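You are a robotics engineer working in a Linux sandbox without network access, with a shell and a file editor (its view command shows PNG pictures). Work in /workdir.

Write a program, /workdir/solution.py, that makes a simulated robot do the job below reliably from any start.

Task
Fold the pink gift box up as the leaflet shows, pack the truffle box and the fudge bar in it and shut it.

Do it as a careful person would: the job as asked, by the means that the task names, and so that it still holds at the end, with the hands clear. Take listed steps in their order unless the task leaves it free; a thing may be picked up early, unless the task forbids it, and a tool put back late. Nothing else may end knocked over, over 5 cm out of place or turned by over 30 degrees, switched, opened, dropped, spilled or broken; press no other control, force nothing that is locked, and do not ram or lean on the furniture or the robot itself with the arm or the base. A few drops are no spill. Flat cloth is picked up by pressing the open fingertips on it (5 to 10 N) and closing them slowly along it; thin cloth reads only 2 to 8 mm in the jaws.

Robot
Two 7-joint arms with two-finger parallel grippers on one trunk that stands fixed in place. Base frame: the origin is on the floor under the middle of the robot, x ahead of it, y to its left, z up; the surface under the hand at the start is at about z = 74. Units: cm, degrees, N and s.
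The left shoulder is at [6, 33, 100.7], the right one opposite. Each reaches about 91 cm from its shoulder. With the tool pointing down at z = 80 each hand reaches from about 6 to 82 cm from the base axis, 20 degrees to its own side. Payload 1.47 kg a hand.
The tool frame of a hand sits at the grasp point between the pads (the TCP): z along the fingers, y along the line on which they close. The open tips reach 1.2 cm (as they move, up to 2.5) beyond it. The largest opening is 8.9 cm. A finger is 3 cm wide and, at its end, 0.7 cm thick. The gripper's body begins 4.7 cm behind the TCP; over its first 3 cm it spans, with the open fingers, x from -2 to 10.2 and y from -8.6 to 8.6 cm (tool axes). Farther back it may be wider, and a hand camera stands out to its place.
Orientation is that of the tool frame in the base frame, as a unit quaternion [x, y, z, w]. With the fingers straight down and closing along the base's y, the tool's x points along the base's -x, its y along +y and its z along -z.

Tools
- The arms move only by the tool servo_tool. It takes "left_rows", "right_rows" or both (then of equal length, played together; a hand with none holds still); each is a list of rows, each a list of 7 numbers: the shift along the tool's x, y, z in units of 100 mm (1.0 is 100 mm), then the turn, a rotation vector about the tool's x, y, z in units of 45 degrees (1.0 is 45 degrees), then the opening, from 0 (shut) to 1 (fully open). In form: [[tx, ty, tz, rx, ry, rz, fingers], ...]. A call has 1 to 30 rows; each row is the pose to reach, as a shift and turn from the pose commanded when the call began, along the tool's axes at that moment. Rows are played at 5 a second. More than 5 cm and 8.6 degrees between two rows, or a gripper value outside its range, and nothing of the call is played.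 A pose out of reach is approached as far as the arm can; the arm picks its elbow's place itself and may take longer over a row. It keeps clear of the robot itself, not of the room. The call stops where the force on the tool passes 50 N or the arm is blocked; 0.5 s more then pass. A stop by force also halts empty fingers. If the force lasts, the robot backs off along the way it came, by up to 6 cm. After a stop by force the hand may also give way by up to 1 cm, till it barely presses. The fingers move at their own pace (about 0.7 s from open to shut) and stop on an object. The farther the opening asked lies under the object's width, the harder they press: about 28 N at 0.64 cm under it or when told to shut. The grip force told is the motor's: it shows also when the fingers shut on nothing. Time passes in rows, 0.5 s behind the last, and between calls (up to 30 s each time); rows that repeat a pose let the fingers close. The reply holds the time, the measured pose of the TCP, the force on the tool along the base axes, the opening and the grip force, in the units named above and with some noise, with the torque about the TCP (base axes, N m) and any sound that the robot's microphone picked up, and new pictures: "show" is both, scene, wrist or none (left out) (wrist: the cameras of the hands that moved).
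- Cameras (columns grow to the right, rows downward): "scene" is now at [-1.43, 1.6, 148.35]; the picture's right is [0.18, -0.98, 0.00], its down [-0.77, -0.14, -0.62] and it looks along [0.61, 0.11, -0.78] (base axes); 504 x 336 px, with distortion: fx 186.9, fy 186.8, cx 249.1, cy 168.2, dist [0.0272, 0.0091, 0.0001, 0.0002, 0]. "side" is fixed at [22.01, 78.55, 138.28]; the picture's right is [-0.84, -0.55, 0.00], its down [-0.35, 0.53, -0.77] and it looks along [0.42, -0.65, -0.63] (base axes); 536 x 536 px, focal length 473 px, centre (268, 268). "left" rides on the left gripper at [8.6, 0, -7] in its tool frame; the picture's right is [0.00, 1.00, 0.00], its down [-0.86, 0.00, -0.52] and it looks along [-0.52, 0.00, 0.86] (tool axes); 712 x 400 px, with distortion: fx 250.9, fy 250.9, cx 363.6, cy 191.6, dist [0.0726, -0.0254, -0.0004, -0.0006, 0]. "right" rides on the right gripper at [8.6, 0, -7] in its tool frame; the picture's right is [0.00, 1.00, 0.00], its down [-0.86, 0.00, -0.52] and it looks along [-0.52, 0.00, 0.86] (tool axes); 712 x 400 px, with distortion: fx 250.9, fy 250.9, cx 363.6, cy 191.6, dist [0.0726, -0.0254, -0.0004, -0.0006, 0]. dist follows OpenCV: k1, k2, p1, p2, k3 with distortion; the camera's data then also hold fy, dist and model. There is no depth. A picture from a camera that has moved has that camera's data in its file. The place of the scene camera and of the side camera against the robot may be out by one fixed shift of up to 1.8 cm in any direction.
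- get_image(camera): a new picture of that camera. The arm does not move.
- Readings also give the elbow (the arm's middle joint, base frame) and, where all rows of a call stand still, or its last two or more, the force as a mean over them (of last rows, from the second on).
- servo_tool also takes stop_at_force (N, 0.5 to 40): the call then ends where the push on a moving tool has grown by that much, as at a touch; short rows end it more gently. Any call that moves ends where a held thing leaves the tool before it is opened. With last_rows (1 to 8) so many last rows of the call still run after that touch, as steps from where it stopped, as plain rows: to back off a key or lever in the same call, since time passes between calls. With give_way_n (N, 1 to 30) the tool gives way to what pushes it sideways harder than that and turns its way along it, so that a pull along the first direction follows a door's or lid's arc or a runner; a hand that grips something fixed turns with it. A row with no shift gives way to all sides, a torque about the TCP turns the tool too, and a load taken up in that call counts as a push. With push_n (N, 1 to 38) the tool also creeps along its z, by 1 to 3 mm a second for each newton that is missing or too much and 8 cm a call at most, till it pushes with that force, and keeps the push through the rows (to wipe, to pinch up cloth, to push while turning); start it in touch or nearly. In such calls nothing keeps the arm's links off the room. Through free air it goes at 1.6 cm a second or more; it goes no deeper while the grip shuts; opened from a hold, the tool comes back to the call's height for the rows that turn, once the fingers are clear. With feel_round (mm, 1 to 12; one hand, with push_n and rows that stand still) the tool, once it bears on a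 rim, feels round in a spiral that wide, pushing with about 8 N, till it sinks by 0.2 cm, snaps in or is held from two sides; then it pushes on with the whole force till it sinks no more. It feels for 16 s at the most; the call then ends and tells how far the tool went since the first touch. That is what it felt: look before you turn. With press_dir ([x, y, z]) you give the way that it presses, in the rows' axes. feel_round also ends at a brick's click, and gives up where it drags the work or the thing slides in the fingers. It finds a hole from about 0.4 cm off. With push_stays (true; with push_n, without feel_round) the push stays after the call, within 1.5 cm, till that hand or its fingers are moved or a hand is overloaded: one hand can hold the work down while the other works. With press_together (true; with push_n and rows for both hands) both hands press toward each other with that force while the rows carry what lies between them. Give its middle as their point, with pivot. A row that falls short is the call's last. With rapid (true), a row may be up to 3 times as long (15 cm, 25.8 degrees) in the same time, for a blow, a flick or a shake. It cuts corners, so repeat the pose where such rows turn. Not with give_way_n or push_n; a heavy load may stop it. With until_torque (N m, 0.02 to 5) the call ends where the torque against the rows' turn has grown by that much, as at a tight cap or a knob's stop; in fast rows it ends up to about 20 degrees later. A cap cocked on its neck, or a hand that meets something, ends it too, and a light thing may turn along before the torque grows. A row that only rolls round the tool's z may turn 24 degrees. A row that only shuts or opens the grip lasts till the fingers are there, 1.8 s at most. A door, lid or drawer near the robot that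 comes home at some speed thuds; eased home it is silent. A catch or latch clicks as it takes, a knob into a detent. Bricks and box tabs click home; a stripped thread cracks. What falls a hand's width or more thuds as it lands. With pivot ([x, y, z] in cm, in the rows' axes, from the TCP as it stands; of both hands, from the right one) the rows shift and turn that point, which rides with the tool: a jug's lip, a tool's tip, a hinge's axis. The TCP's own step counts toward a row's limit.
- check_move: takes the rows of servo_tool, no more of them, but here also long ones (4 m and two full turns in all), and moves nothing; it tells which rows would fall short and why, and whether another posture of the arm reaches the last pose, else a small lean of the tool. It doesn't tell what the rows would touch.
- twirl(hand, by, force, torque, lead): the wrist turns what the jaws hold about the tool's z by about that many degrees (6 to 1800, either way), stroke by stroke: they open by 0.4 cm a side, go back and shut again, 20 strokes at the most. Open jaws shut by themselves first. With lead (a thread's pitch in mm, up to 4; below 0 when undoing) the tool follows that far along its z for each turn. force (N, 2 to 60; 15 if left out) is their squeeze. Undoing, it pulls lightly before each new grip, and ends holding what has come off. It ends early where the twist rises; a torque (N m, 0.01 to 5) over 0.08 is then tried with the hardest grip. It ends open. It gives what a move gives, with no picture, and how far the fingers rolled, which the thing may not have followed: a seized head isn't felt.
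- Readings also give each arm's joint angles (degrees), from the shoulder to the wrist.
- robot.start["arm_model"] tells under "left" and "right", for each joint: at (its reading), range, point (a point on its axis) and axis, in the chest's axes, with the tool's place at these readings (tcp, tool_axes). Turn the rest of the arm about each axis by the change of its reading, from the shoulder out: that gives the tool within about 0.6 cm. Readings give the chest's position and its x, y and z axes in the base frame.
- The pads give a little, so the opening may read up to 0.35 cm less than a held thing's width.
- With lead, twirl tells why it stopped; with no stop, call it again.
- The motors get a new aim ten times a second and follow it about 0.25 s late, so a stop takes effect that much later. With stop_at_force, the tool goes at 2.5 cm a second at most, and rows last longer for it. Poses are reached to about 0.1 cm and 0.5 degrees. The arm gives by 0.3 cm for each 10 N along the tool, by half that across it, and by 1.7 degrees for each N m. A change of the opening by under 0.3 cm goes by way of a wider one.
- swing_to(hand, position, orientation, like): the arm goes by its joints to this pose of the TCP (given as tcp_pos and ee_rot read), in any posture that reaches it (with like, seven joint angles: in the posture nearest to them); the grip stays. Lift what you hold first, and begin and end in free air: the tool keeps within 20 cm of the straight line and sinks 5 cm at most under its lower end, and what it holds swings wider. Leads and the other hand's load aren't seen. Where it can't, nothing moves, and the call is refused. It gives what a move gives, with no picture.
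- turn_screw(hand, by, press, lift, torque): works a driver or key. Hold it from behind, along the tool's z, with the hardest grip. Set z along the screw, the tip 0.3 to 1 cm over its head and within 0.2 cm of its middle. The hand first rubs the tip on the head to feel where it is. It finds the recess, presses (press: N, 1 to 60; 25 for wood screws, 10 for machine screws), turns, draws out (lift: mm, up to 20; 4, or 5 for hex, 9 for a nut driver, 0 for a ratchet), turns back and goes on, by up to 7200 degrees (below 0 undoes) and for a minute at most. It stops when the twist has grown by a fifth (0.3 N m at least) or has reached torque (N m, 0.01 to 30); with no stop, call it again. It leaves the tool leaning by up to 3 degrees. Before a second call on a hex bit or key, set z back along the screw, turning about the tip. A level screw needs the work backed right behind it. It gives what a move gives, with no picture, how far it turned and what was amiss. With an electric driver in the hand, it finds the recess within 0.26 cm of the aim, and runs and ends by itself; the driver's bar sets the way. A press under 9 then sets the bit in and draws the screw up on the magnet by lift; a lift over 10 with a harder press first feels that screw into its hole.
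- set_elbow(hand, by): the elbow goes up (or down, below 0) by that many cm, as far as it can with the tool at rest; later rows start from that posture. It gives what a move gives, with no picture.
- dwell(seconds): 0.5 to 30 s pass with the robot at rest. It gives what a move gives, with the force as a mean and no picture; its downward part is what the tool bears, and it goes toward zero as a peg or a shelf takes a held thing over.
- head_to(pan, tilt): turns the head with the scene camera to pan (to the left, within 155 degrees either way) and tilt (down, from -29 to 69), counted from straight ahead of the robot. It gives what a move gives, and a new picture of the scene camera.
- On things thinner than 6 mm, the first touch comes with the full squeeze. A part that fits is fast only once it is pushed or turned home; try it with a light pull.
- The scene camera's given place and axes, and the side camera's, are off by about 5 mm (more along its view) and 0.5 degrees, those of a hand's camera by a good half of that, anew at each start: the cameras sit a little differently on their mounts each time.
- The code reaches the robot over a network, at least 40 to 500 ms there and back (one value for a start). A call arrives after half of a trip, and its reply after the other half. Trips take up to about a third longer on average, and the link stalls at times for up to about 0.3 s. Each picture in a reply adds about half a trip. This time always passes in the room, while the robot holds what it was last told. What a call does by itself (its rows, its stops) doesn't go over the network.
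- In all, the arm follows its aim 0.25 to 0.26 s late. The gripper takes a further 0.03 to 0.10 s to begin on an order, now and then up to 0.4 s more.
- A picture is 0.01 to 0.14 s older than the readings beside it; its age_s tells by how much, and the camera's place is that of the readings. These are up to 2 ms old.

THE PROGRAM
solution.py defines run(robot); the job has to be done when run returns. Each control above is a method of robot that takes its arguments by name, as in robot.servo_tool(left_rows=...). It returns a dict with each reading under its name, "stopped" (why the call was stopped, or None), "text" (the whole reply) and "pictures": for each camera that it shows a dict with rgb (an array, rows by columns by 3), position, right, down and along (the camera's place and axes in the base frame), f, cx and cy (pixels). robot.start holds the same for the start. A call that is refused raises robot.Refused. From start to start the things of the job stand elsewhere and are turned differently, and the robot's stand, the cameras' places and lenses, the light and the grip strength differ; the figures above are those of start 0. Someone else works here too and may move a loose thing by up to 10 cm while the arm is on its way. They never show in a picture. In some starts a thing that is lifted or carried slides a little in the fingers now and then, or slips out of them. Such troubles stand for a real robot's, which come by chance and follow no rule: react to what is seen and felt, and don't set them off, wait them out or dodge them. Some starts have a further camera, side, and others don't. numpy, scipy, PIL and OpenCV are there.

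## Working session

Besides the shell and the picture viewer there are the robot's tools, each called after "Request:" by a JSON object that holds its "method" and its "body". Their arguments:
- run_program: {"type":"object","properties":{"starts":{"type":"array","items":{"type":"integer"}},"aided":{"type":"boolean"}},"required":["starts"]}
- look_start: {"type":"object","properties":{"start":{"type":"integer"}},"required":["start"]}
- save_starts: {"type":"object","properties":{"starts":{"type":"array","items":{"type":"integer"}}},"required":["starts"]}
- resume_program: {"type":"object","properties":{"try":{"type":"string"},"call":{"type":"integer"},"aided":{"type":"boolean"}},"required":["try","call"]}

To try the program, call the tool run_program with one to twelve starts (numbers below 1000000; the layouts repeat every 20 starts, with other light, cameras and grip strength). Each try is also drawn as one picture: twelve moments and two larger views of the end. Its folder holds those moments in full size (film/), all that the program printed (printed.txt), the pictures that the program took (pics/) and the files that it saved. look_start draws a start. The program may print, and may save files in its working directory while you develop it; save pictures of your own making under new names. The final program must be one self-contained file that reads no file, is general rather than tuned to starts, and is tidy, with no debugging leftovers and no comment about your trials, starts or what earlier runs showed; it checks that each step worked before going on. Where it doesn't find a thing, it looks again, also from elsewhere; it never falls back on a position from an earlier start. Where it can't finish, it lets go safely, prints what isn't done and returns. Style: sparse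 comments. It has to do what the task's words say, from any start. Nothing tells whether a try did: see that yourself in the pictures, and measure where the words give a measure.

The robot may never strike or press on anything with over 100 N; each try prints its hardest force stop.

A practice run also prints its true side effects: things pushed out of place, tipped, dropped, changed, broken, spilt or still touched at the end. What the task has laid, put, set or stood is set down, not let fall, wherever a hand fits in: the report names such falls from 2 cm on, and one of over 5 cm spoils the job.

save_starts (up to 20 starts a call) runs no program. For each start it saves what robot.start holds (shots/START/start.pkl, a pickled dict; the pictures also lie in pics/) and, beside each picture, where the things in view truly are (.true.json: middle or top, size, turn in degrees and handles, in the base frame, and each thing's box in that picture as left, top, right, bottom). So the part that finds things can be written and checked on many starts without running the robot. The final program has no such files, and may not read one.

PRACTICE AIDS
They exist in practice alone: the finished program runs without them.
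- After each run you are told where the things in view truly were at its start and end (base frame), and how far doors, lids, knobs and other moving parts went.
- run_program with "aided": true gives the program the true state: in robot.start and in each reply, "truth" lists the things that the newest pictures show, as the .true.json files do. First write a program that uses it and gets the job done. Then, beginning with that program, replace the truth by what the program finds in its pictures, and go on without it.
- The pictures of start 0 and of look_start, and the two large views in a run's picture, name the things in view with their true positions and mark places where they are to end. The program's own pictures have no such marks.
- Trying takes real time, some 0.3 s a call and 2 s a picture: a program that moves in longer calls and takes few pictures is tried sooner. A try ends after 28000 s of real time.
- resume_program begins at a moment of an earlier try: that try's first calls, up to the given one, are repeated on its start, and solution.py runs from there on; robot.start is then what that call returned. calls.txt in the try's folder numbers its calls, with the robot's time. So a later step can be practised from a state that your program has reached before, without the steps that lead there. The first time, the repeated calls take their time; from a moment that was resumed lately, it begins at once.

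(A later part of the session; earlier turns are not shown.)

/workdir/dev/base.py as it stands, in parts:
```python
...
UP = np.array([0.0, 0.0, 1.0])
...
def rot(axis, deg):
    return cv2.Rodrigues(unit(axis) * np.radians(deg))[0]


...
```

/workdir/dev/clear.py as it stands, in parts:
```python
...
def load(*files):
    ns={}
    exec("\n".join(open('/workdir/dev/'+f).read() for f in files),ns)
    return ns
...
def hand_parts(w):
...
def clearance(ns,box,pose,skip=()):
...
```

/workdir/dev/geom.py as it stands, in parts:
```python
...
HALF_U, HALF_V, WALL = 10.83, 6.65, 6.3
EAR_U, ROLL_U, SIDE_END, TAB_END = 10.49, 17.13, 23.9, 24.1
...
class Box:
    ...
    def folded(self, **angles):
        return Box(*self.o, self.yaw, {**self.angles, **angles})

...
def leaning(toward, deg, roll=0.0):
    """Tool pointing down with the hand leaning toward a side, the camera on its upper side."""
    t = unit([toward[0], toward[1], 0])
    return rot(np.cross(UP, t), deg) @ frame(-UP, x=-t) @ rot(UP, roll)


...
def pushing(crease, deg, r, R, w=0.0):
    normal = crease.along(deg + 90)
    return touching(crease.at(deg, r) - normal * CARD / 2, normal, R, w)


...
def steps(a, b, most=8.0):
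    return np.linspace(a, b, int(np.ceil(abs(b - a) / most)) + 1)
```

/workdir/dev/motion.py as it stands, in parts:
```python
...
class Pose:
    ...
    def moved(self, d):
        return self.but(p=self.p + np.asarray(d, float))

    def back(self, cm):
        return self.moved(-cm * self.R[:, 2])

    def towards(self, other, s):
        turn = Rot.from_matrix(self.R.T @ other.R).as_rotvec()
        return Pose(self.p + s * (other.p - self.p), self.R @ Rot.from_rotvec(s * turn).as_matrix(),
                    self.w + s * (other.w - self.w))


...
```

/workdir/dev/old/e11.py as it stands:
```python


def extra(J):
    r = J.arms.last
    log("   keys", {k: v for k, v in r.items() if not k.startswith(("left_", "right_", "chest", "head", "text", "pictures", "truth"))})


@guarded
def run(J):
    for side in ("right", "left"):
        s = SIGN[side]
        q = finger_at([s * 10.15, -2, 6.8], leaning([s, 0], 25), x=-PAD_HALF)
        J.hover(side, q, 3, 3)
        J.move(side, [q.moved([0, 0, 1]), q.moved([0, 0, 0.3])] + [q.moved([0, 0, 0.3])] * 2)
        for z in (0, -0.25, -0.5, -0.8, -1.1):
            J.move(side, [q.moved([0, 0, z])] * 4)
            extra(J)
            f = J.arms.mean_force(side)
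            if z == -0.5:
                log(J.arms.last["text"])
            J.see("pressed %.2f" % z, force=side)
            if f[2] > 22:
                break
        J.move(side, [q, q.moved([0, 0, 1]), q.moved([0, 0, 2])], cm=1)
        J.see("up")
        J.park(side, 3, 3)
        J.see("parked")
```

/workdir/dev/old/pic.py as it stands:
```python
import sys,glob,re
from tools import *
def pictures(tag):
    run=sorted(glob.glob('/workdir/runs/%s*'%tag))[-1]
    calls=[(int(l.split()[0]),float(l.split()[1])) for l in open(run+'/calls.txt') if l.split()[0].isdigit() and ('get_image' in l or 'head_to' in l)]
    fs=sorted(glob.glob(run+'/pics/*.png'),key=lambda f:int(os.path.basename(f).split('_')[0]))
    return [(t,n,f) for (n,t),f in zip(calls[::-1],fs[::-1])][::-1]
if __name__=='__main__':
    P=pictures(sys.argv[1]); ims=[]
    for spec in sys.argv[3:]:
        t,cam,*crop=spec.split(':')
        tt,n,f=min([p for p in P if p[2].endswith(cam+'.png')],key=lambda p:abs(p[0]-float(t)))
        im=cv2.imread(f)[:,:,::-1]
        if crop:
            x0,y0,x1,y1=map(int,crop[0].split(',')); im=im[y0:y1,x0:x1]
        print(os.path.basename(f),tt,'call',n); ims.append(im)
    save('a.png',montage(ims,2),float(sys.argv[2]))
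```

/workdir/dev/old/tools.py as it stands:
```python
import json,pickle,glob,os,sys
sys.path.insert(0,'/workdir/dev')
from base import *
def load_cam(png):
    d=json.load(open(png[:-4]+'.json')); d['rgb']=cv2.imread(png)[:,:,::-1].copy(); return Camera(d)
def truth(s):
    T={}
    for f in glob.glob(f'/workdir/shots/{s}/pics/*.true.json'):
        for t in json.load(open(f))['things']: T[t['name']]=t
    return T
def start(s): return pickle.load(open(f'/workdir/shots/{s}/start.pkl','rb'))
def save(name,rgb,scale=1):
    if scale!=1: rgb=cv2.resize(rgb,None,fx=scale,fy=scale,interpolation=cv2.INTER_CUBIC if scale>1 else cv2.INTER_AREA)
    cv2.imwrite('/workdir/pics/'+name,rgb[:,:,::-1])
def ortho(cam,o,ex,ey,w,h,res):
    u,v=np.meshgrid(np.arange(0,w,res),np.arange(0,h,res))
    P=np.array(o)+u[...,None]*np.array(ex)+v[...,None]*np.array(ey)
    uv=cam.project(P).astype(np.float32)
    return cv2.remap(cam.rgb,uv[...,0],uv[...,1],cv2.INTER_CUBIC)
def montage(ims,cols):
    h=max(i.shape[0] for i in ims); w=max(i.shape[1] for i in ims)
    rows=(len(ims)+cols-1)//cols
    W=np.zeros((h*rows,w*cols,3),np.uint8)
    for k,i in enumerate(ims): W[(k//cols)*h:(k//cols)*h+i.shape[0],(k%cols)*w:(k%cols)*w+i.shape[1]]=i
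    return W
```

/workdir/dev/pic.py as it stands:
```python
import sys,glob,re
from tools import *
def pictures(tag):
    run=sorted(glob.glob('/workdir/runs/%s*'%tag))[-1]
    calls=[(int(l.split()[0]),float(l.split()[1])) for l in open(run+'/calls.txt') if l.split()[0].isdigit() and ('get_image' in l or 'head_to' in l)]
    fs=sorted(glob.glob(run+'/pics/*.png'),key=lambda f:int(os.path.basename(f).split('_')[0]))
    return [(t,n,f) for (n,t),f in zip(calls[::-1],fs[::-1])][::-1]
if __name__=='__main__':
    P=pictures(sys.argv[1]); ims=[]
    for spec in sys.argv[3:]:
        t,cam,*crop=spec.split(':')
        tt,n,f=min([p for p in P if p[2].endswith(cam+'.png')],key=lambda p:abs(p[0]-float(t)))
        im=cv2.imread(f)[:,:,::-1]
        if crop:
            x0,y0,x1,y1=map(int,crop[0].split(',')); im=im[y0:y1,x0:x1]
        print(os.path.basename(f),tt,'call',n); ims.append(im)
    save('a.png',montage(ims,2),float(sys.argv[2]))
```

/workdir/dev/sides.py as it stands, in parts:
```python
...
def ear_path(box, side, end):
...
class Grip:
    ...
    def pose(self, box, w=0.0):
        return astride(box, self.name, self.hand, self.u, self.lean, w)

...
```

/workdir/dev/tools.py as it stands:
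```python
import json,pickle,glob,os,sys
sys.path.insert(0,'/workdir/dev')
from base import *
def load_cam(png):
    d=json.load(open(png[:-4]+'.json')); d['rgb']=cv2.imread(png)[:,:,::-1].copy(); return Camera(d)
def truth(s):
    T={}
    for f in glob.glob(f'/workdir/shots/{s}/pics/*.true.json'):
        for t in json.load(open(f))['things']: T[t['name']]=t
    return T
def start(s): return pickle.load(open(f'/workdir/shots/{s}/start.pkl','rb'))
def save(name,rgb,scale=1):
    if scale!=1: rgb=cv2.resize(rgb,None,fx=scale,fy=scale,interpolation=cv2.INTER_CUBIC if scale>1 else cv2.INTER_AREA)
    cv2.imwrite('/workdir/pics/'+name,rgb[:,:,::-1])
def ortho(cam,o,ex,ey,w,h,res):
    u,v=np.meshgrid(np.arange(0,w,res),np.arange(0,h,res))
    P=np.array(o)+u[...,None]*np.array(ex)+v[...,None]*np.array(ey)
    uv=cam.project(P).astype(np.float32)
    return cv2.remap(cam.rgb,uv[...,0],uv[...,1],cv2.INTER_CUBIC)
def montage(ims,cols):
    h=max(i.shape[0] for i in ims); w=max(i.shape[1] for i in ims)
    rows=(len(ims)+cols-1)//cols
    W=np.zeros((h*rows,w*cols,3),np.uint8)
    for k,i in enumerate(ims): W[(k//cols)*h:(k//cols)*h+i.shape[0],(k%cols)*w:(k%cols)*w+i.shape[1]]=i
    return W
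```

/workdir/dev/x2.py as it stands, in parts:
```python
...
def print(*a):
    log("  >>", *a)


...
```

```bash
cd /workdir/dev; grep -v get_i ../runs/042_start7/trace.txt | awk '$1>=186 && $1<=218' | cut -c1-170; python3 - <<'E'
import pickle,numpy as np
R=pickle.load(open('/workdir/runs/042_start7/sees.pkl','rb'))
for r in R:
    T=r['T']; 
    if 'truffle box' in T: print(r['call'],np.round(T['truffle box']['centre'],1),T['truffle box']['yaw'],end=' | ')
    if r['call'] in (196,207): print({k:round(v) for k,v in r['true'][2].items()})
E
python3 pic.py 042 1 365:right 365:left 384:right 384:left; grep -n "seat\|def roll\|def pinch" -A14 old/e11.py | head -120
```

```text
186 346.9 servo play<hover<approach<take<roll_side [('l', 7, 7.04, [1.1, -0.2, 0.0]), ('r', 0, 8.9, [0.4, 0.6, -0.7])]
189 350.6 servo play<take<roll_side [('l', 9, 0.3, [-0.12, -0.21, -0.05]), ('r', 0, 8.9, [0.04, 0.02, -0.08])]
190 352.4 servo play<set<take<roll_side [('l', 6, 0.3, [-0.05, -0.2, 0.25]), ('r', 0, 8.9, [-0.16, 0.01, 0.1])]
191 354.0 servo play<hover<roll_side [('l', 0, 0.3, [1.2, -0.8, 0.7]), ('r', 4, 0.01, [0.0, 0.3, 0.0])]
192 358.4 servo play<roll_side [('l', 0, 0.3, [0.55, 1.04, 0.26]), ('r', 19, 0.01, [-0.04, -1.5, 0.47])]
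193 361.0 servo play<set<roll_side [('l', 10, 0.3, [0.25, 2.24, 0.96]), ('r', 0, 0.01, [-0.08, -1.31, 0.33])]
194 365.4 servo play<roll_side [('l', 0, 0.3, [0.3, 0.85, 3.34]), ('r', 19, 0.01, [-0.17, -2.0, 0.65])]
197 370.2 servo play<roll_side [('l', 0, 0.31, [0.57, 1.71, 3.62]), ('r', 11, 4.82, [-1.43, -3.91, 5.02])]
198 372.8 servo play<roll_side [('l', 0, 0.31, [0.06, 2.56, 3.88]), ('r', 8, 3.5, [-0.27, -3.5, 4.66])]
199 373.6 servo play<roll_side [('l', 0, 0.31, [0.4, -0.2, 1.3]), ('r', 1, 3.53, [0.3, -0.5, 2.1])]
200 375.7 servo play<roll_side [('l', 0, 0.31, [-0.58, 0.91, 0.16]), ('r', 5, 2.03, [0.98, -0.15, 2.54])]
201 377.1 servo play<roll_side [('l', 0, 0.31, [-1.25, -1.13, 0.87]), ('r', 4, 1.74, [1.56, 1.72, 1.6])]
202 378.5 servo play<pinch_side<pinch_side<roll_side [('l', 0, 0.31, [-1.49, -1.45, 1.13]), ('r', 4, 1.68, [1.79, 1.4, 0.45])]
203 379.9 servo play<pinch_side<pinch_side<roll_side [('l', 0, 0.31, [-1.37, -0.93, 0.89]), ('r', 4, 1.68, [1.85, 1.02, 0.47])]
204 381.5 servo play<pinch_side<pinch_side<roll_side [('l', 0, 0.31, [-0.92, 0.57, 1.03]), ('r', 4, 0.97, [1.08, -0.59, -0.61])]
205 383.5 servo play<pinch_side<pinch_side<roll_side [('l', 0, 0.31, [-0.9, 0.8, 0.0]), ('r', 6, 3.48, [0.6, -0.3, 0.5])]
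208 392.3 servo play<seat_tabs<roll_side [('l', 0, 0.31, [0.7, -0.1, 0.2]), ('r', 5, 0.0, [0.9, -0.4, -0.1])]
209 393.7 servo play<seat_tabs<roll_side [('l', 0, 0.31, [-0.04, 0.22, -0.04]), ('r', 4, 0.0, [-0.9, 0.68, 6.3])]
210 395.1 servo play<seat_tabs<roll_side [('l', 0, 0.31, [0.05, 0.07, -0.01]), ('r', 4, 0.0, [-1.77, 0.27, 8.62])]
211 396.5 servo play<seat_tabs<roll_side [('l', 0, 0.31, [0.06, 0.0, -0.21]), ('r', 4, 0.0, [-2.28, 0.32, 10.8])]
212 397.9 servo play<seat_tabs<roll_side [('l', 0, 0.31, [-0.18, 0.27, -0.2]), ('r', 4, 0.0, [-1.55, 0.59, 13.53])]
213 399.2 servo play<seat_tabs<roll_side [('l', 0, 0.31, [-0.1, -0.1, 0.0]), ('r', 3, 0.0, [0.0, 0.4, -0.3])]
214 401.5 servo play<park<roll_side [('l', 0, 0.31, [-0.3, -0.1, 0.4]), ('r', 8, 8.87, [-0.1, 0.6, -0.5])]
215 404.3 swing swing<swing<park<roll_side [('l', 0, 0.31, [0.1, 1.2, 0.5]), ('r', 0, 8.87, [0.1, 0.2, 0.7])]
216 405.3 servo play<swing<park<roll_side [('l', 0, 0.31, [-0.27, 0.44, 0.34]), ('r', 2, 8.87, [0.13, 0.02, 0.04])]
217 406.9 servo play<leave<roll_side [('l', 3, 4.49, [0.09, 0.15, -0.1]), ('r', 0, 8.87, [-0.11, -0.21, -0.12])]
218 409.2 servo play<park<leave<roll_side [('l', 8, 8.87, [0.1, 0.3, 0.1]), ('r', 0, 8.87, [0.7, -0.3, 0.0])]
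101 [ 61.8 -11.3  76.1] 131.0 | 111 [ 61.8 -11.3  76.1] 131.0 | 114 [ 61.8 -11.3  76.1] 131.0 | 121 [ 61.  -12.6  76.1] 141.0 | 128 [ 61.  -12.6  76.1] 141.0 | 133 [ 61.  -12.6  76.1] 141.0 | 140 [ 61.  -12.6  76.1] 141.0 | 145 [ 61.  -12.6  76.1] 141.0 | 150 [ 61.  -12.6  76.1] 141.0 | 156 [ 61.  -12.6  76.1] 141.0 | 162 [ 61.  -12.6  76.1] 141.0 | 168 [ 61.  -12.6  76.1] 141.0 | 174 [ 61.  -12.6  76.1] 141.0 | 182 [ 61.  -12.6  76.1] 141.0 | 188 [ 61.  -12.6  76.1] 141.0 | 196 [ 61.  -12.6  76.1] 141.0 | {'lid': 5, 'tuck': 1, 'left top': 1, 'left inner': 1, 'left back ear': 84, 'left wing': 1, 'right outer': 90, 'right top': 7, 'right inner': 6, 'right front ear': 90, 'right back ear': 90, 'right wing': 0}
207 [ 61.  -12.6  76.1] 141.0 | {'front': 84, 'lid': 6, 'tuck': 1, 'left inner': 1, 'left back ear': 81, 'left wing': 1, 'right outer': 90, 'right top': 69, 'right inner': 109, 'right front ear': 90, 'right back ear': 90, 'right wing': 0}
221 [ 61.  -12.6  76.1] 141.0 | 224 [ 61.  -12.6  76.1] 141.0 | 232 [ 61.  -12.6  76.1] 141.0 | 233_right.png 365.6 call 196
232_left.png 365.5 call 195
245_right.png 383.7 call 207
244_left.png 383.6 call 206
```

View /workdir/pics/a.png

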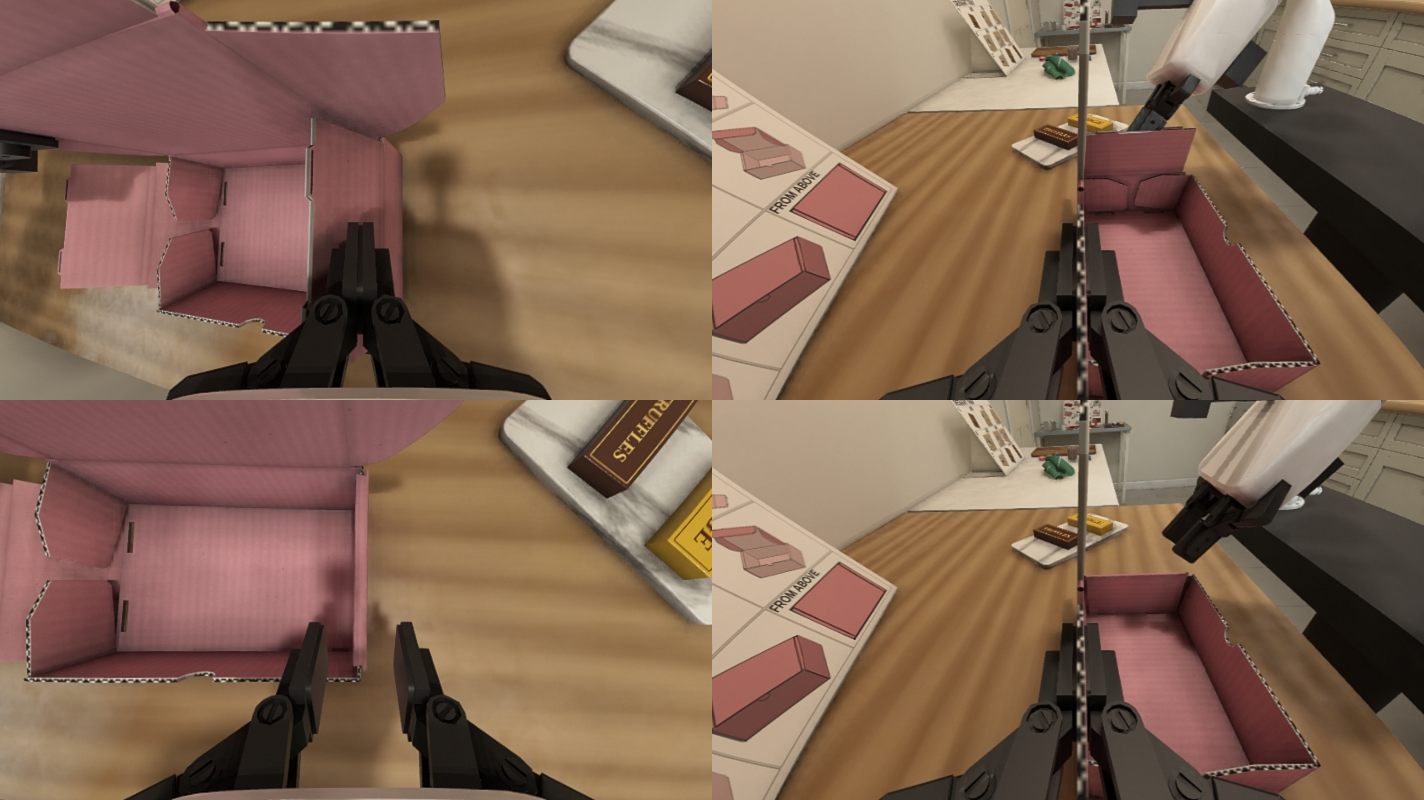

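```bash
cd /workdir/dev && grep -n "def seat" -A16 old/sides.py old/e1[0-3].py | cut -c1-190 | head -70; grep -h -i -B3 -A3 "click" ../runs/027*/log.txt ../runs/028*/log.txt | cut -c1-200 | head -50; python3 - <<'E'
import sys; sys.path.insert(0,'/workdir/dev')
from clear import *
ns=load('base.py','kin.py','motion.py','geom.py','eyes.py','table.py','work.py','walls.py','sides.py'); globals().update(ns)
b=Box(49,20.3,74,-89.5,dict(front=88,back=61))
path=ear_path(b,'right','back')
look=Pose([45,-6,96],leaning([0,-1],55),8.9)
P=[look]+[b.pose(q) for q in [path[0].back(8).moved(2*UP)]+path]
for a,c in zip(P,P[1:5]):
    d=[]
    for s in np.linspace(0,1,5):
        q=a.towards(c,s); W=q.p+np.concatenate(list(hand_parts(q.w).values()))@q.R.T
        d.append(np.linalg.norm(np.maximum(0,np.abs((W-[61.8,-11.3,76.1])@rot(UP,131))-[5.25,2.2,.9]),axis=1).min())
    print(np.round(d,1))
E
```

```text
start [t=422] Lo=90 Lt=76 Li=104 Lfe=90 Lbe=90 Lw=1 Ro=90 Rt=78 Ri=102 Rfe=90 Rbe=90 moved [-0.6, -0.8] -0.8
   keys {'stopped': None, 't': 428.6, "right joints allow a turn about the tool's z of": [260.0, -170.0]}
pressed 0.00 [t=429] front=89 back=84 f[-0.1, -0.0, 0.2]
   ! {'right': 0.2} heard: click, click
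   keys {'stopped': None, 't': 430.3, "right joints allow a turn about the tool's z of": [260.0, -170.0], 'heard': 'click, click'}
pressed -0.25 [t=430] Rt=80 Ri=99 f[0.5, -0.6, 2.6]
   keys {'stopped': None, 't': 432.0, "right joints allow a turn about the tool's z of": [260.0, -170.0]}
t: 432.0
--
chest axes: [[1.0, 0.0, 0.0], [0.0, 1.0, 0.0], [0.0, 0.0, 1.0]]
head pan, tilt: [6.5, 53.7]
pressed -0.50 [t=448] Lt=79 Li=100 f[0.2, -0.0, 2.3]
   ! {'left': 0.4} heard: click, click
   keys {'stopped': None, 't': 449.2, "left joints allow a turn about the tool's z of": [40.0, -300.0], 'heard': 'click, click'}
pressed -0.80 [t=449] Lt=80 Li=99 tilt 1 f[1.5, -1.1, 8.9]
   keys {'stopped': None, 't': 450.9, "left joints allow a turn about the tool's z of": [40.0, -300.0]}
pressed -1.10 [t=451]  tilt 1 f[1.9, -3.6, 15.8]
[18.5 14.5 10.8  7.7  4.7]
[4.7 3.2 1.6 0.  0. ]
[0. 0. 0. 0. 0.]
[0. 0. 0. 0. 0.]
```

```bash
cd /workdir/dev && grep -n -i "seat\|6.6\|WALL + " old/sides.py old/e1[0-3].py | cut -c1-220 | head; sed -n '/^def press_top/,/^def /p;/^def pinch/,/^def r/p' old/sides.py old/e11.py old/e12.py | head -70;  python3 - <<'E'
import sys; sys.path.insert(0,'/workdir/dev')
from clear import *
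ns=load('base.py','kin.py','motion.py','geom.py','eyes.py','table.py','work.py','walls.py','sides.py'); globals().update(ns)
np.set_printoptions(precision=1,suppress=True)
for back in (58,66):
  b=Box(0,0,0,0,dict(front=88,back=back))
  for q in ear_path(b,'right','back')[:9:2]:
    print(back,{k:(lambda W:W[W[:,2].argmin()])(q.p+P@q.R.T).round(1).tolist() for k,P in hand_parts(q.w).items() if k!='cam'})
E
```

```text
58 {'pad+': [13.7, 11.9, -1.0], 'link+': [17.2, 13.3, 1.4], 'pad-': [13.7, 11.9, -1.0], 'link-': [17.2, 10.6, 1.4], 'body': [25.2, 9.9, 1.2], 'wrist': [30.7, 11.1, 6.8]}
58 {'pad+': [15.2, 10.6, -0.9], 'link+': [18.6, 12.0, 1.4], 'pad-': [15.2, 10.6, -0.9], 'link-': [18.6, 9.3, 1.4], 'body': [26.6, 8.6, 1.2], 'wrist': [32.1, 9.8, 6.9]}
58 {'pad+': [15.6, 9.0, -0.1], 'link+': [19.0, 10.4, 2.3], 'pad-': [15.6, 9.0, -0.1], 'link-': [19.0, 7.7, 2.3], 'body': [27.0, 7.0, 2.1], 'wrist': [32.5, 8.2, 7.7]}
58 {'pad+': [15.4, 7.2, 0.9], 'link+': [18.9, 8.6, 3.3], 'pad-': [15.4, 7.2, 0.9], 'link-': [18.9, 5.9, 3.3], 'body': [26.9, 5.2, 3.1], 'wrist': [32.4, 6.4, 8.7]}
58 {'pad+': [14.8, 5.7, 1.8], 'link+': [18.3, 6.6, 4.3], 'pad-': [14.8, 5.7, 1.8], 'link-': [17.9, 3.9, 4.3], 'body': [25.8, 2.3, 4.5], 'wrist': [31.1, 2.8, 10.4]}
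66 {'pad+': [13.5, 11.8, -0.1], 'link+': [17.0, 13.2, 2.2], 'pad-': [13.5, 11.8, -0.1], 'link-': [17.0, 10.5, 2.2], 'body': [25.0, 9.8, 2.0], 'wrist': [30.5, 11.0, 7.7]}
66 {'pad+': [15.0, 10.4, -0.4], 'link+': [18.5, 11.7, 1.9], 'pad-': [15.0, 10.4, -0.4], 'link-': [18.5, 9.0, 1.9], 'body': [26.5, 8.4, 1.7], 'wrist': [32.0, 9.6, 7.4]}
66 {'pad+': [15.5, 8.7, 0.1], 'link+': [19.0, 10.0, 2.4], 'pad-': [15.5, 8.7, 0.1], 'link-': [19.0, 7.3, 2.4], 'body': [27.0, 6.7, 2.2], 'wrist': [32.5, 7.8, 7.9]}
66 {'pad+': [15.4, 6.8, 0.8], 'link+': [18.9, 8.1, 3.2], 'pad-': [15.4, 6.8, 0.8], 'link-': [18.9, 5.4, 3.2], 'body': [26.8, 4.8, 3.0], 'wrist': [32.4, 5.9, 8.7]}
66 {'pad+': [14.8, 5.1, 1.5], 'link+': [18.3, 6.1, 4.0], 'pad-': [14.8, 5.1, 1.5], 'link-': [17.9, 3.4, 4.0], 'body': [25.8, 1.7, 4.2], 'wrist': [31.1, 2.3, 10.2]}
```

```bash
cd /workdir/dev && grep -n "def ear_path" -A12 old/sides.py | cut -c1-200; grep -l "6.6\|WALL + CARD" old/e*.py; cat > t7.py <<'E'
from clear import *
ns=load('base.py','kin.py','motion.py','geom.py','eyes.py','table.py','work.py','walls.py','sides.py'); globals().update(ns)
def path(box,h,a0,l0,l1):
    crease=box.crease("right back ear",(EAR_U,HALF_V+h)); out=[]
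    for a in steps(a0,140,12):
        swing=np.radians(np.interp(a,[40,130],[0,40]))
        out.append((a,pushing(crease,a,4.4,leaning([np.cos(swing),-np.sin(swing)],np.interp(a,[40,130],[l0,l1])))))
    return out
for back in (57,67):
  for h,a0,l0,l1 in ((2.7,-40,58,42),(3.8,-28,42,42),(3.8,-28,48,42),(4.2,-28,45,42),(3.8,-28,36,36)):
    b=Box(0,0,0,0,dict(front=88,back=back,**{'right front ear':-32})); worst={}; low=99; lowb=99
    for a,q in path(b,h,a0,l0,l1):
        c=clearance(ns,b.folded(**{'right back ear':max(a,0)}),q)
        for (p,n),v in c.items():
            if p.startswith('pad') and n=='right back ear' and a>=-1: continue
            if n=='table' and p=='body': lowb=min(lowb,v)
            worst[n]=min(worst.get(n,(99,)),(round(v,1),p,round(a)))
    print(back,h,a0,l0,l1,'body %.1f'%lowb,{k:v for k,v in worst.items() if v[0]<1.0})
E
python3 t7.py | sed 's/np.float64//g'
```

```text
11:def ear_path(box, side, end, top=140):
12-    s, back = SIGN[side], end == "back"
13-    crease = box.crease(f"{side} {end} ear", (s * EAR_U, HALF_V + 2.7 if back else -HALF_V - 3.7))
14-    path = []
15-    for a in steps(-40 if back else -80, top, 12):
16-        swing = np.radians(np.interp(a, [40, 130], [0, 40]) if back else 0)
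17-        lean = np.interp(a, [40, 130], [58, 42]) if back else np.interp(a, [-50, 20], [0, 22])
18-        path.append((a, pushing(crease, a, 4.4, leaning([s * np.cos(swing), -np.sin(swing)], lean))))
19-    return path
20-
21-
22-def rolled(box, side, outer, inner):
23-    """The side wall with its outer part at one angle and its inner part pointing at another."""
old/e5.py
old/e6.py
57 2.7 -40 58 42 body 0.9 {'table': ((-1.2), 'pad+', -28), 'right outer': ((0.6), 'pad-', 32), 'right back ear': ((0.0), 'pad-', -4)}
57 3.8 -28 42 42 body 5.0 {'table': ((0.4), 'pad+', -28), 'right back ear': ((0.0), 'pad-', -4)}
57 3.8 -28 48 42 body 4.2 {'table': ((0.1), 'pad+', -28), 'right back ear': ((0.0), 'pad-', -4)}
57 4.2 -28 45 42 body 5.0 {'table': ((0.6), 'pad+', -28), 'right back ear': ((0.0), 'pad-', -4)}
57 3.8 -28 36 36 body 5.9 {'table': ((0.6), 'pad+', -16), 'right back ear': ((0.0), 'pad-', -4)}
67 2.7 -40 58 42 body 1.8 {'table': ((-0.4), 'pad+', -16), 'right outer': ((0.3), 'pad-', 20), 'right back ear': ((0.0), 'pad-', -4), 'right wing': ((0.0), 'cam', -40)}
67 3.8 -28 42 42 body 5.8 {'right back ear': ((0.0), 'pad-', -4), 'right wing': ((0.0), 'cam', -28)}
67 3.8 -28 48 42 body 5.0 {'right back ear': ((0.0), 'pad-', -4), 'right wing': ((0.0), 'cam', -28)}
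67 4.2 -28 45 42 body 5.8 {'right back ear': ((0.0), 'pad-', -4), 'right wing': ((0.0), 'cam', -28)}
67 3.8 -28 36 36 body 6.6 {'lid': ((0.4), 'cam', -28), 'right back ear': ((0.0), 'pad-', -4), 'right wing': ((0.0), 'cam', -28)}
```

```bash
cd /workdir/runs && for r in 027 028; do grep -n "def seat\|def press_top\|pressed" -B12 -A6 $r*/solution.py | tail -45 | cut -c1-200; done
```

```text
853-def run(J):
854-    for side in ("right", "left"):
855-        s = SIGN[side]
856-        q = finger_at([s * 10.15, -2, 6.8], leaning([s, 0], 25), x=-PAD_HALF)
857-        J.hover(side, q, 3, 3)
858-        J.move(side, [q.moved([0, 0, 1]), q.moved([0, 0, 0.3])] + [q.moved([0, 0, 0.3])] * 2)
859-        for z in (0, -0.25, -0.5, -0.8, -1.1):
860-            J.move(side, [q.moved([0, 0, z])] * 4)
861-            extra(J)
862-            f = J.arms.mean_force(side)
863-            if z == -0.5:
864-                log(J.arms.last["text"])
865:            J.see("pressed %.2f" % z, force=side)
866-            if f[2] > 22:
867-                break
868-        J.move(side, [q, q.moved([0, 0, 1]), q.moved([0, 0, 2])], cm=1)
869-        J.see("up")
870-        J.park(side, 3, 3)
871-        J.see("parked")
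```

```bash
cd /workdir/runs && for r in 025 026 028; do echo == $r; grep -i "pinch\|click\|roll\|seat\|press" $r*/log.txt | sed -E 's/ e\[[^]]*\] a[0-9.]+//g' | cut -c1-150 | head -34; done; grep -n "def roll" -A34 026*/solution.py | tail -38 | cut -c1-180
```

```text
== 025
== 026
rolled 18 w5.19 [t=334] front=84 back=89 Lbe=85 Rt=70 Ri=28 Rfe=90 Rbe=90 lid=6 moved [-0.4, -0.4] -1.7 f[3.1, -0.8, 3.3]
rolled 24 w3.35 [t=337] front=86 Rt=96 Ri=47 moved [-0.2, -0.1] -1.0 f[2.3, 0.7, 3.9]
rolled 26 w2.49 [t=339] Rt=98 Ri=57 f[3.8, 2.4, 5.1]
rolled 28 w2.05 [t=340] Rt=92 Ri=71 f[2.1, 1.4, 3.4]
rolled 30 w1.95 [t=342] Rt=90 Ri=74 moved [0.1, -0.2] -0.5 f[-0.1, 2.3, 1.0]
pinched 1.79 [t=344] Lbe=83 Rt=83 Ri=84 moved [0.1, -0.2] -0.2 f[0.7, 2.0, 0.5]
pinched 1.77 [t=346] Ri=85 moved [0.0, -0.1] -0.5 f[0.7, 2.1, 0.3]
pinched 0.94 [t=347] Rt=70 Ri=110 moved [-0.3, -0.2] -0.6 f[1.8, 1.4, 0.5]
pinched 0.94 [t=349]  moved [-0.1, -0.1] -0.4 f[4.9, 1.6, 5.1]
pinched 0.96 [t=351]  f[7.4, 0.7, 11.1]
pinched 1.67 [t=353] Rt=75 Ri=104 moved [0.1, 0.1] 1.1 f[2.8, 0.6, 1.6]
right rolled [t=363] Lo=39 Lw=1 Rt=76 moved [0.5, 0.7] 3.2
rolled 18 w4.82 [t=390] Lt=83 Li=13 moved [0.1, 0.1] -0.5 f[-6.4, 0.3, 4.9]
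rolled 24 w3.38 [t=393] Lt=93 Li=48 f[-5.2, -0.2, 5.8]
rolled 26 w2.51 [t=395] Lt=95 Li=60 f[-4.4, -0.0, 5.4]
rolled 28 w2.08 [t=396] Lt=93 Li=69 f[-4.2, -0.4, 5.7]
rolled 30 w2.05 [t=398] Lt=91 Li=71 f[-2.5, -0.4, 4.5]
pinched 1.99 [t=400] Lt=90 Li=74 f[-2.0, 0.8, 0.5]
pinched 1.82 [t=402] Lt=85 Li=81 moved [-0.1, -0.1] 0.3 tilt 1 f[0.4, 0.3, 0.3]
pinched 0.91 [t=405] Lo=90 Lt=70 Li=110 moved [0.2, -0.0] 0.3 f[-0.8, 0.9, 0.2]
pinched 0.91 [t=407]  f[-6.4, -3.5, 13.8]
pinched 0.91 [t=409]  f[-7.1, -5.1, 20.9]
pinched 1.62 [t=411] Lt=75 Li=104 f[-0.9, -0.1, -0.3]
left rolled [t=418] back=84 lid=0
== 028
657-def set_held(J, hand, **angles):
658-    way = [J.box.folded(**{k: J.box.angles.get(k, 0) * (1 - s) + a * s for k, a in angles.items()}) for s in (0.25, 0.5, 0.75, 1, 1, 1)]
--
700:def roll_side(J, side, **held):
701-    path = lift_path(J.box, side)
702-    J.hover(side, path[0].moved([2 * SIGN[side], 0, 0]), 4, 3)
703-    J.move(side, [path[0].moved([2 * SIGN[side], 0, 1])] + path + path[-1:] * 2, cm=2.5)
704-    J.see("lifted", force=side)
705-    if J.box.angles[side + " outer"] < 75:
706-        raise Stop("side not up")
707-    set_held(J, OTHER[side], **held)
708-    path = [q for _, q in roll_path(J.box, side)]
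709-    J.move(side, path[:9] + path[8:9] * 2, cm=2.5)
710-    for i, j in ((9, 18), (18, 24), (24, 26), (26, 28), (28, 30)):
711-        J.move(side, path[i:j] + path[i:j][-1:] * 2, cm=2.5)
712-        J.see("rolled %d w%.2f" % (j, J.arms.last[side + "_gripper_width"]), force=side)
713-        if np.linalg.norm(J.arms.mean_force(side)) > 25:
714-            raise Stop("jammed")
715-    for w, z in ((0, 0.2), (1.3, 0.2), (0, 0.2), (0, -0.2), (0, -0.6), (1.6, -0.6)):
716-        J.move(side, [path[-1].but(w=w).moved([0, 0, z])] * 4)
717-        J.see("pinched %.2f" % J.arms.last[side + "_gripper_width"], force=side)
718-    J.move(side, [path[-1].but(w=4)] * 3)
719-    J.park(side, 7, 2)
720-    J.see(side + " rolled")
721-    if J.box.angles[side + " outer"] < 80:
722-        raise Stop("not latched")
723-
724-
725-class Table:
726-    """The near edge, the foot of the leaflet's stand and the slab's outline."""
727-
728-    def __init__(self, edge, stand, slab):
729-        self.edge, self.stand, self.slab = edge, stand, slab
730-
731-    def room(self, points):
732-        x, y, yaw = self.slab
733-        d = np.abs((points[:, :2] - [x, y]) @ rot(UP, yaw)[:2, :2]) - [6.5, 12.5]
734-        slab = np.where(d.max(1) > 0, np.linalg.norm(np.maximum(d, 0), axis=1), d.max(1))
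```

```bash
cd /workdir/dev && cat > t7.py <<'E'
from clear import *
ns=load('base.py','kin.py','motion.py','geom.py','eyes.py','table.py','work.py','walls.py','sides.py'); globals().update(ns)
def path(box,h,a0,l0,l1,roll):
    crease=box.crease("right back ear",(EAR_U,HALF_V+h)); out=[]
    for a in steps(a0,140,12):
        swing=np.radians(np.interp(a,[40,130],[0,40]))
        out.append((a,pushing(crease,a,4.4,leaning([np.cos(swing),-np.sin(swing)],np.interp(a,[40,130],[l0,l1]),np.interp(a,[20,70],[roll,0])))))
    return out
for back in (56,68):
  for h,a0,l0,l1,roll in ((4.0,-26,45,42,25),(4.0,-26,45,42,-25),(4.2,-24,42,42,-30),(4.2,-24,42,42,30)):
    b=Box(0,0,0,0,dict(front=88,back=back,**{'right front ear':-32})); worst={}; low=99; lowb=99
    P=path(b,h,a0,l0,l1,roll); P=[(a0,P[0][1].back(k).moved(k/4*UP)) for k in (8,6,4,2)]+P
    for a,q in P:
        c=clearance(ns,b.folded(**{'right back ear':max(a,0)}),q)
        for (p,n),v in c.items():
            if p.startswith('pad') and n=='right back ear' and a>a0: continue
            if n=='table' and p=='body': lowb=min(lowb,v)
            worst[n]=min(worst.get(n,(99,)),(round(v,1),p,round(a)))
    print(back,h,a0,l0,l1,roll,'body %.1f'%lowb,{k:v for k,v in worst.items() if v[0]<1.5})
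E
python3 t7.py | sed 's/np.float64//g'
```

```text
56 4.0 -26 45 42 25 body 3.7 {'table': ((0.6), 'pad+', -26), 'right back ear': ((1.0), 'pad-', -26), 'right wing': ((0.0), 'cam', -26)}
56 4.0 -26 45 42 -25 body 3.2 {'table': ((0.1), 'pad-', -26), 'right back ear': ((1.0), 'pad-', -26)}
56 4.2 -24 42 42 -30 body 3.8 {'table': ((0.5), 'pad-', -24), 'right back ear': ((1.0), 'pad-', -24), 'right wing': ((0.8), 'body', -1)}
56 4.2 -24 42 42 30 body 4.1 {'table': ((0.8), 'pad+', -24), 'right back ear': ((1.0), 'pad-', -24), 'right wing': ((0.0), 'cam', -24)}
68 4.0 -26 45 42 25 body 4.6 {'right back ear': ((1.4), 'link-', -14), 'right wing': ((0.1), 'cam', -2)}
68 4.0 -26 45 42 -25 body 4.1 {'table': ((1.0), 'pad-', -26), 'right back ear': ((1.3), 'pad-', -26)}
68 4.2 -24 42 42 -30 body 4.6 {'table': ((1.3), 'pad-', -24), 'right back ear': ((1.3), 'pad-', -24), 'right wing': ((1.1), 'body', 23)}
68 4.2 -24 42 42 30 body 4.9 {'right back ear': ((1.3), 'pad-', -24), 'right wing': ((0.0), 'cam', -1)}
```

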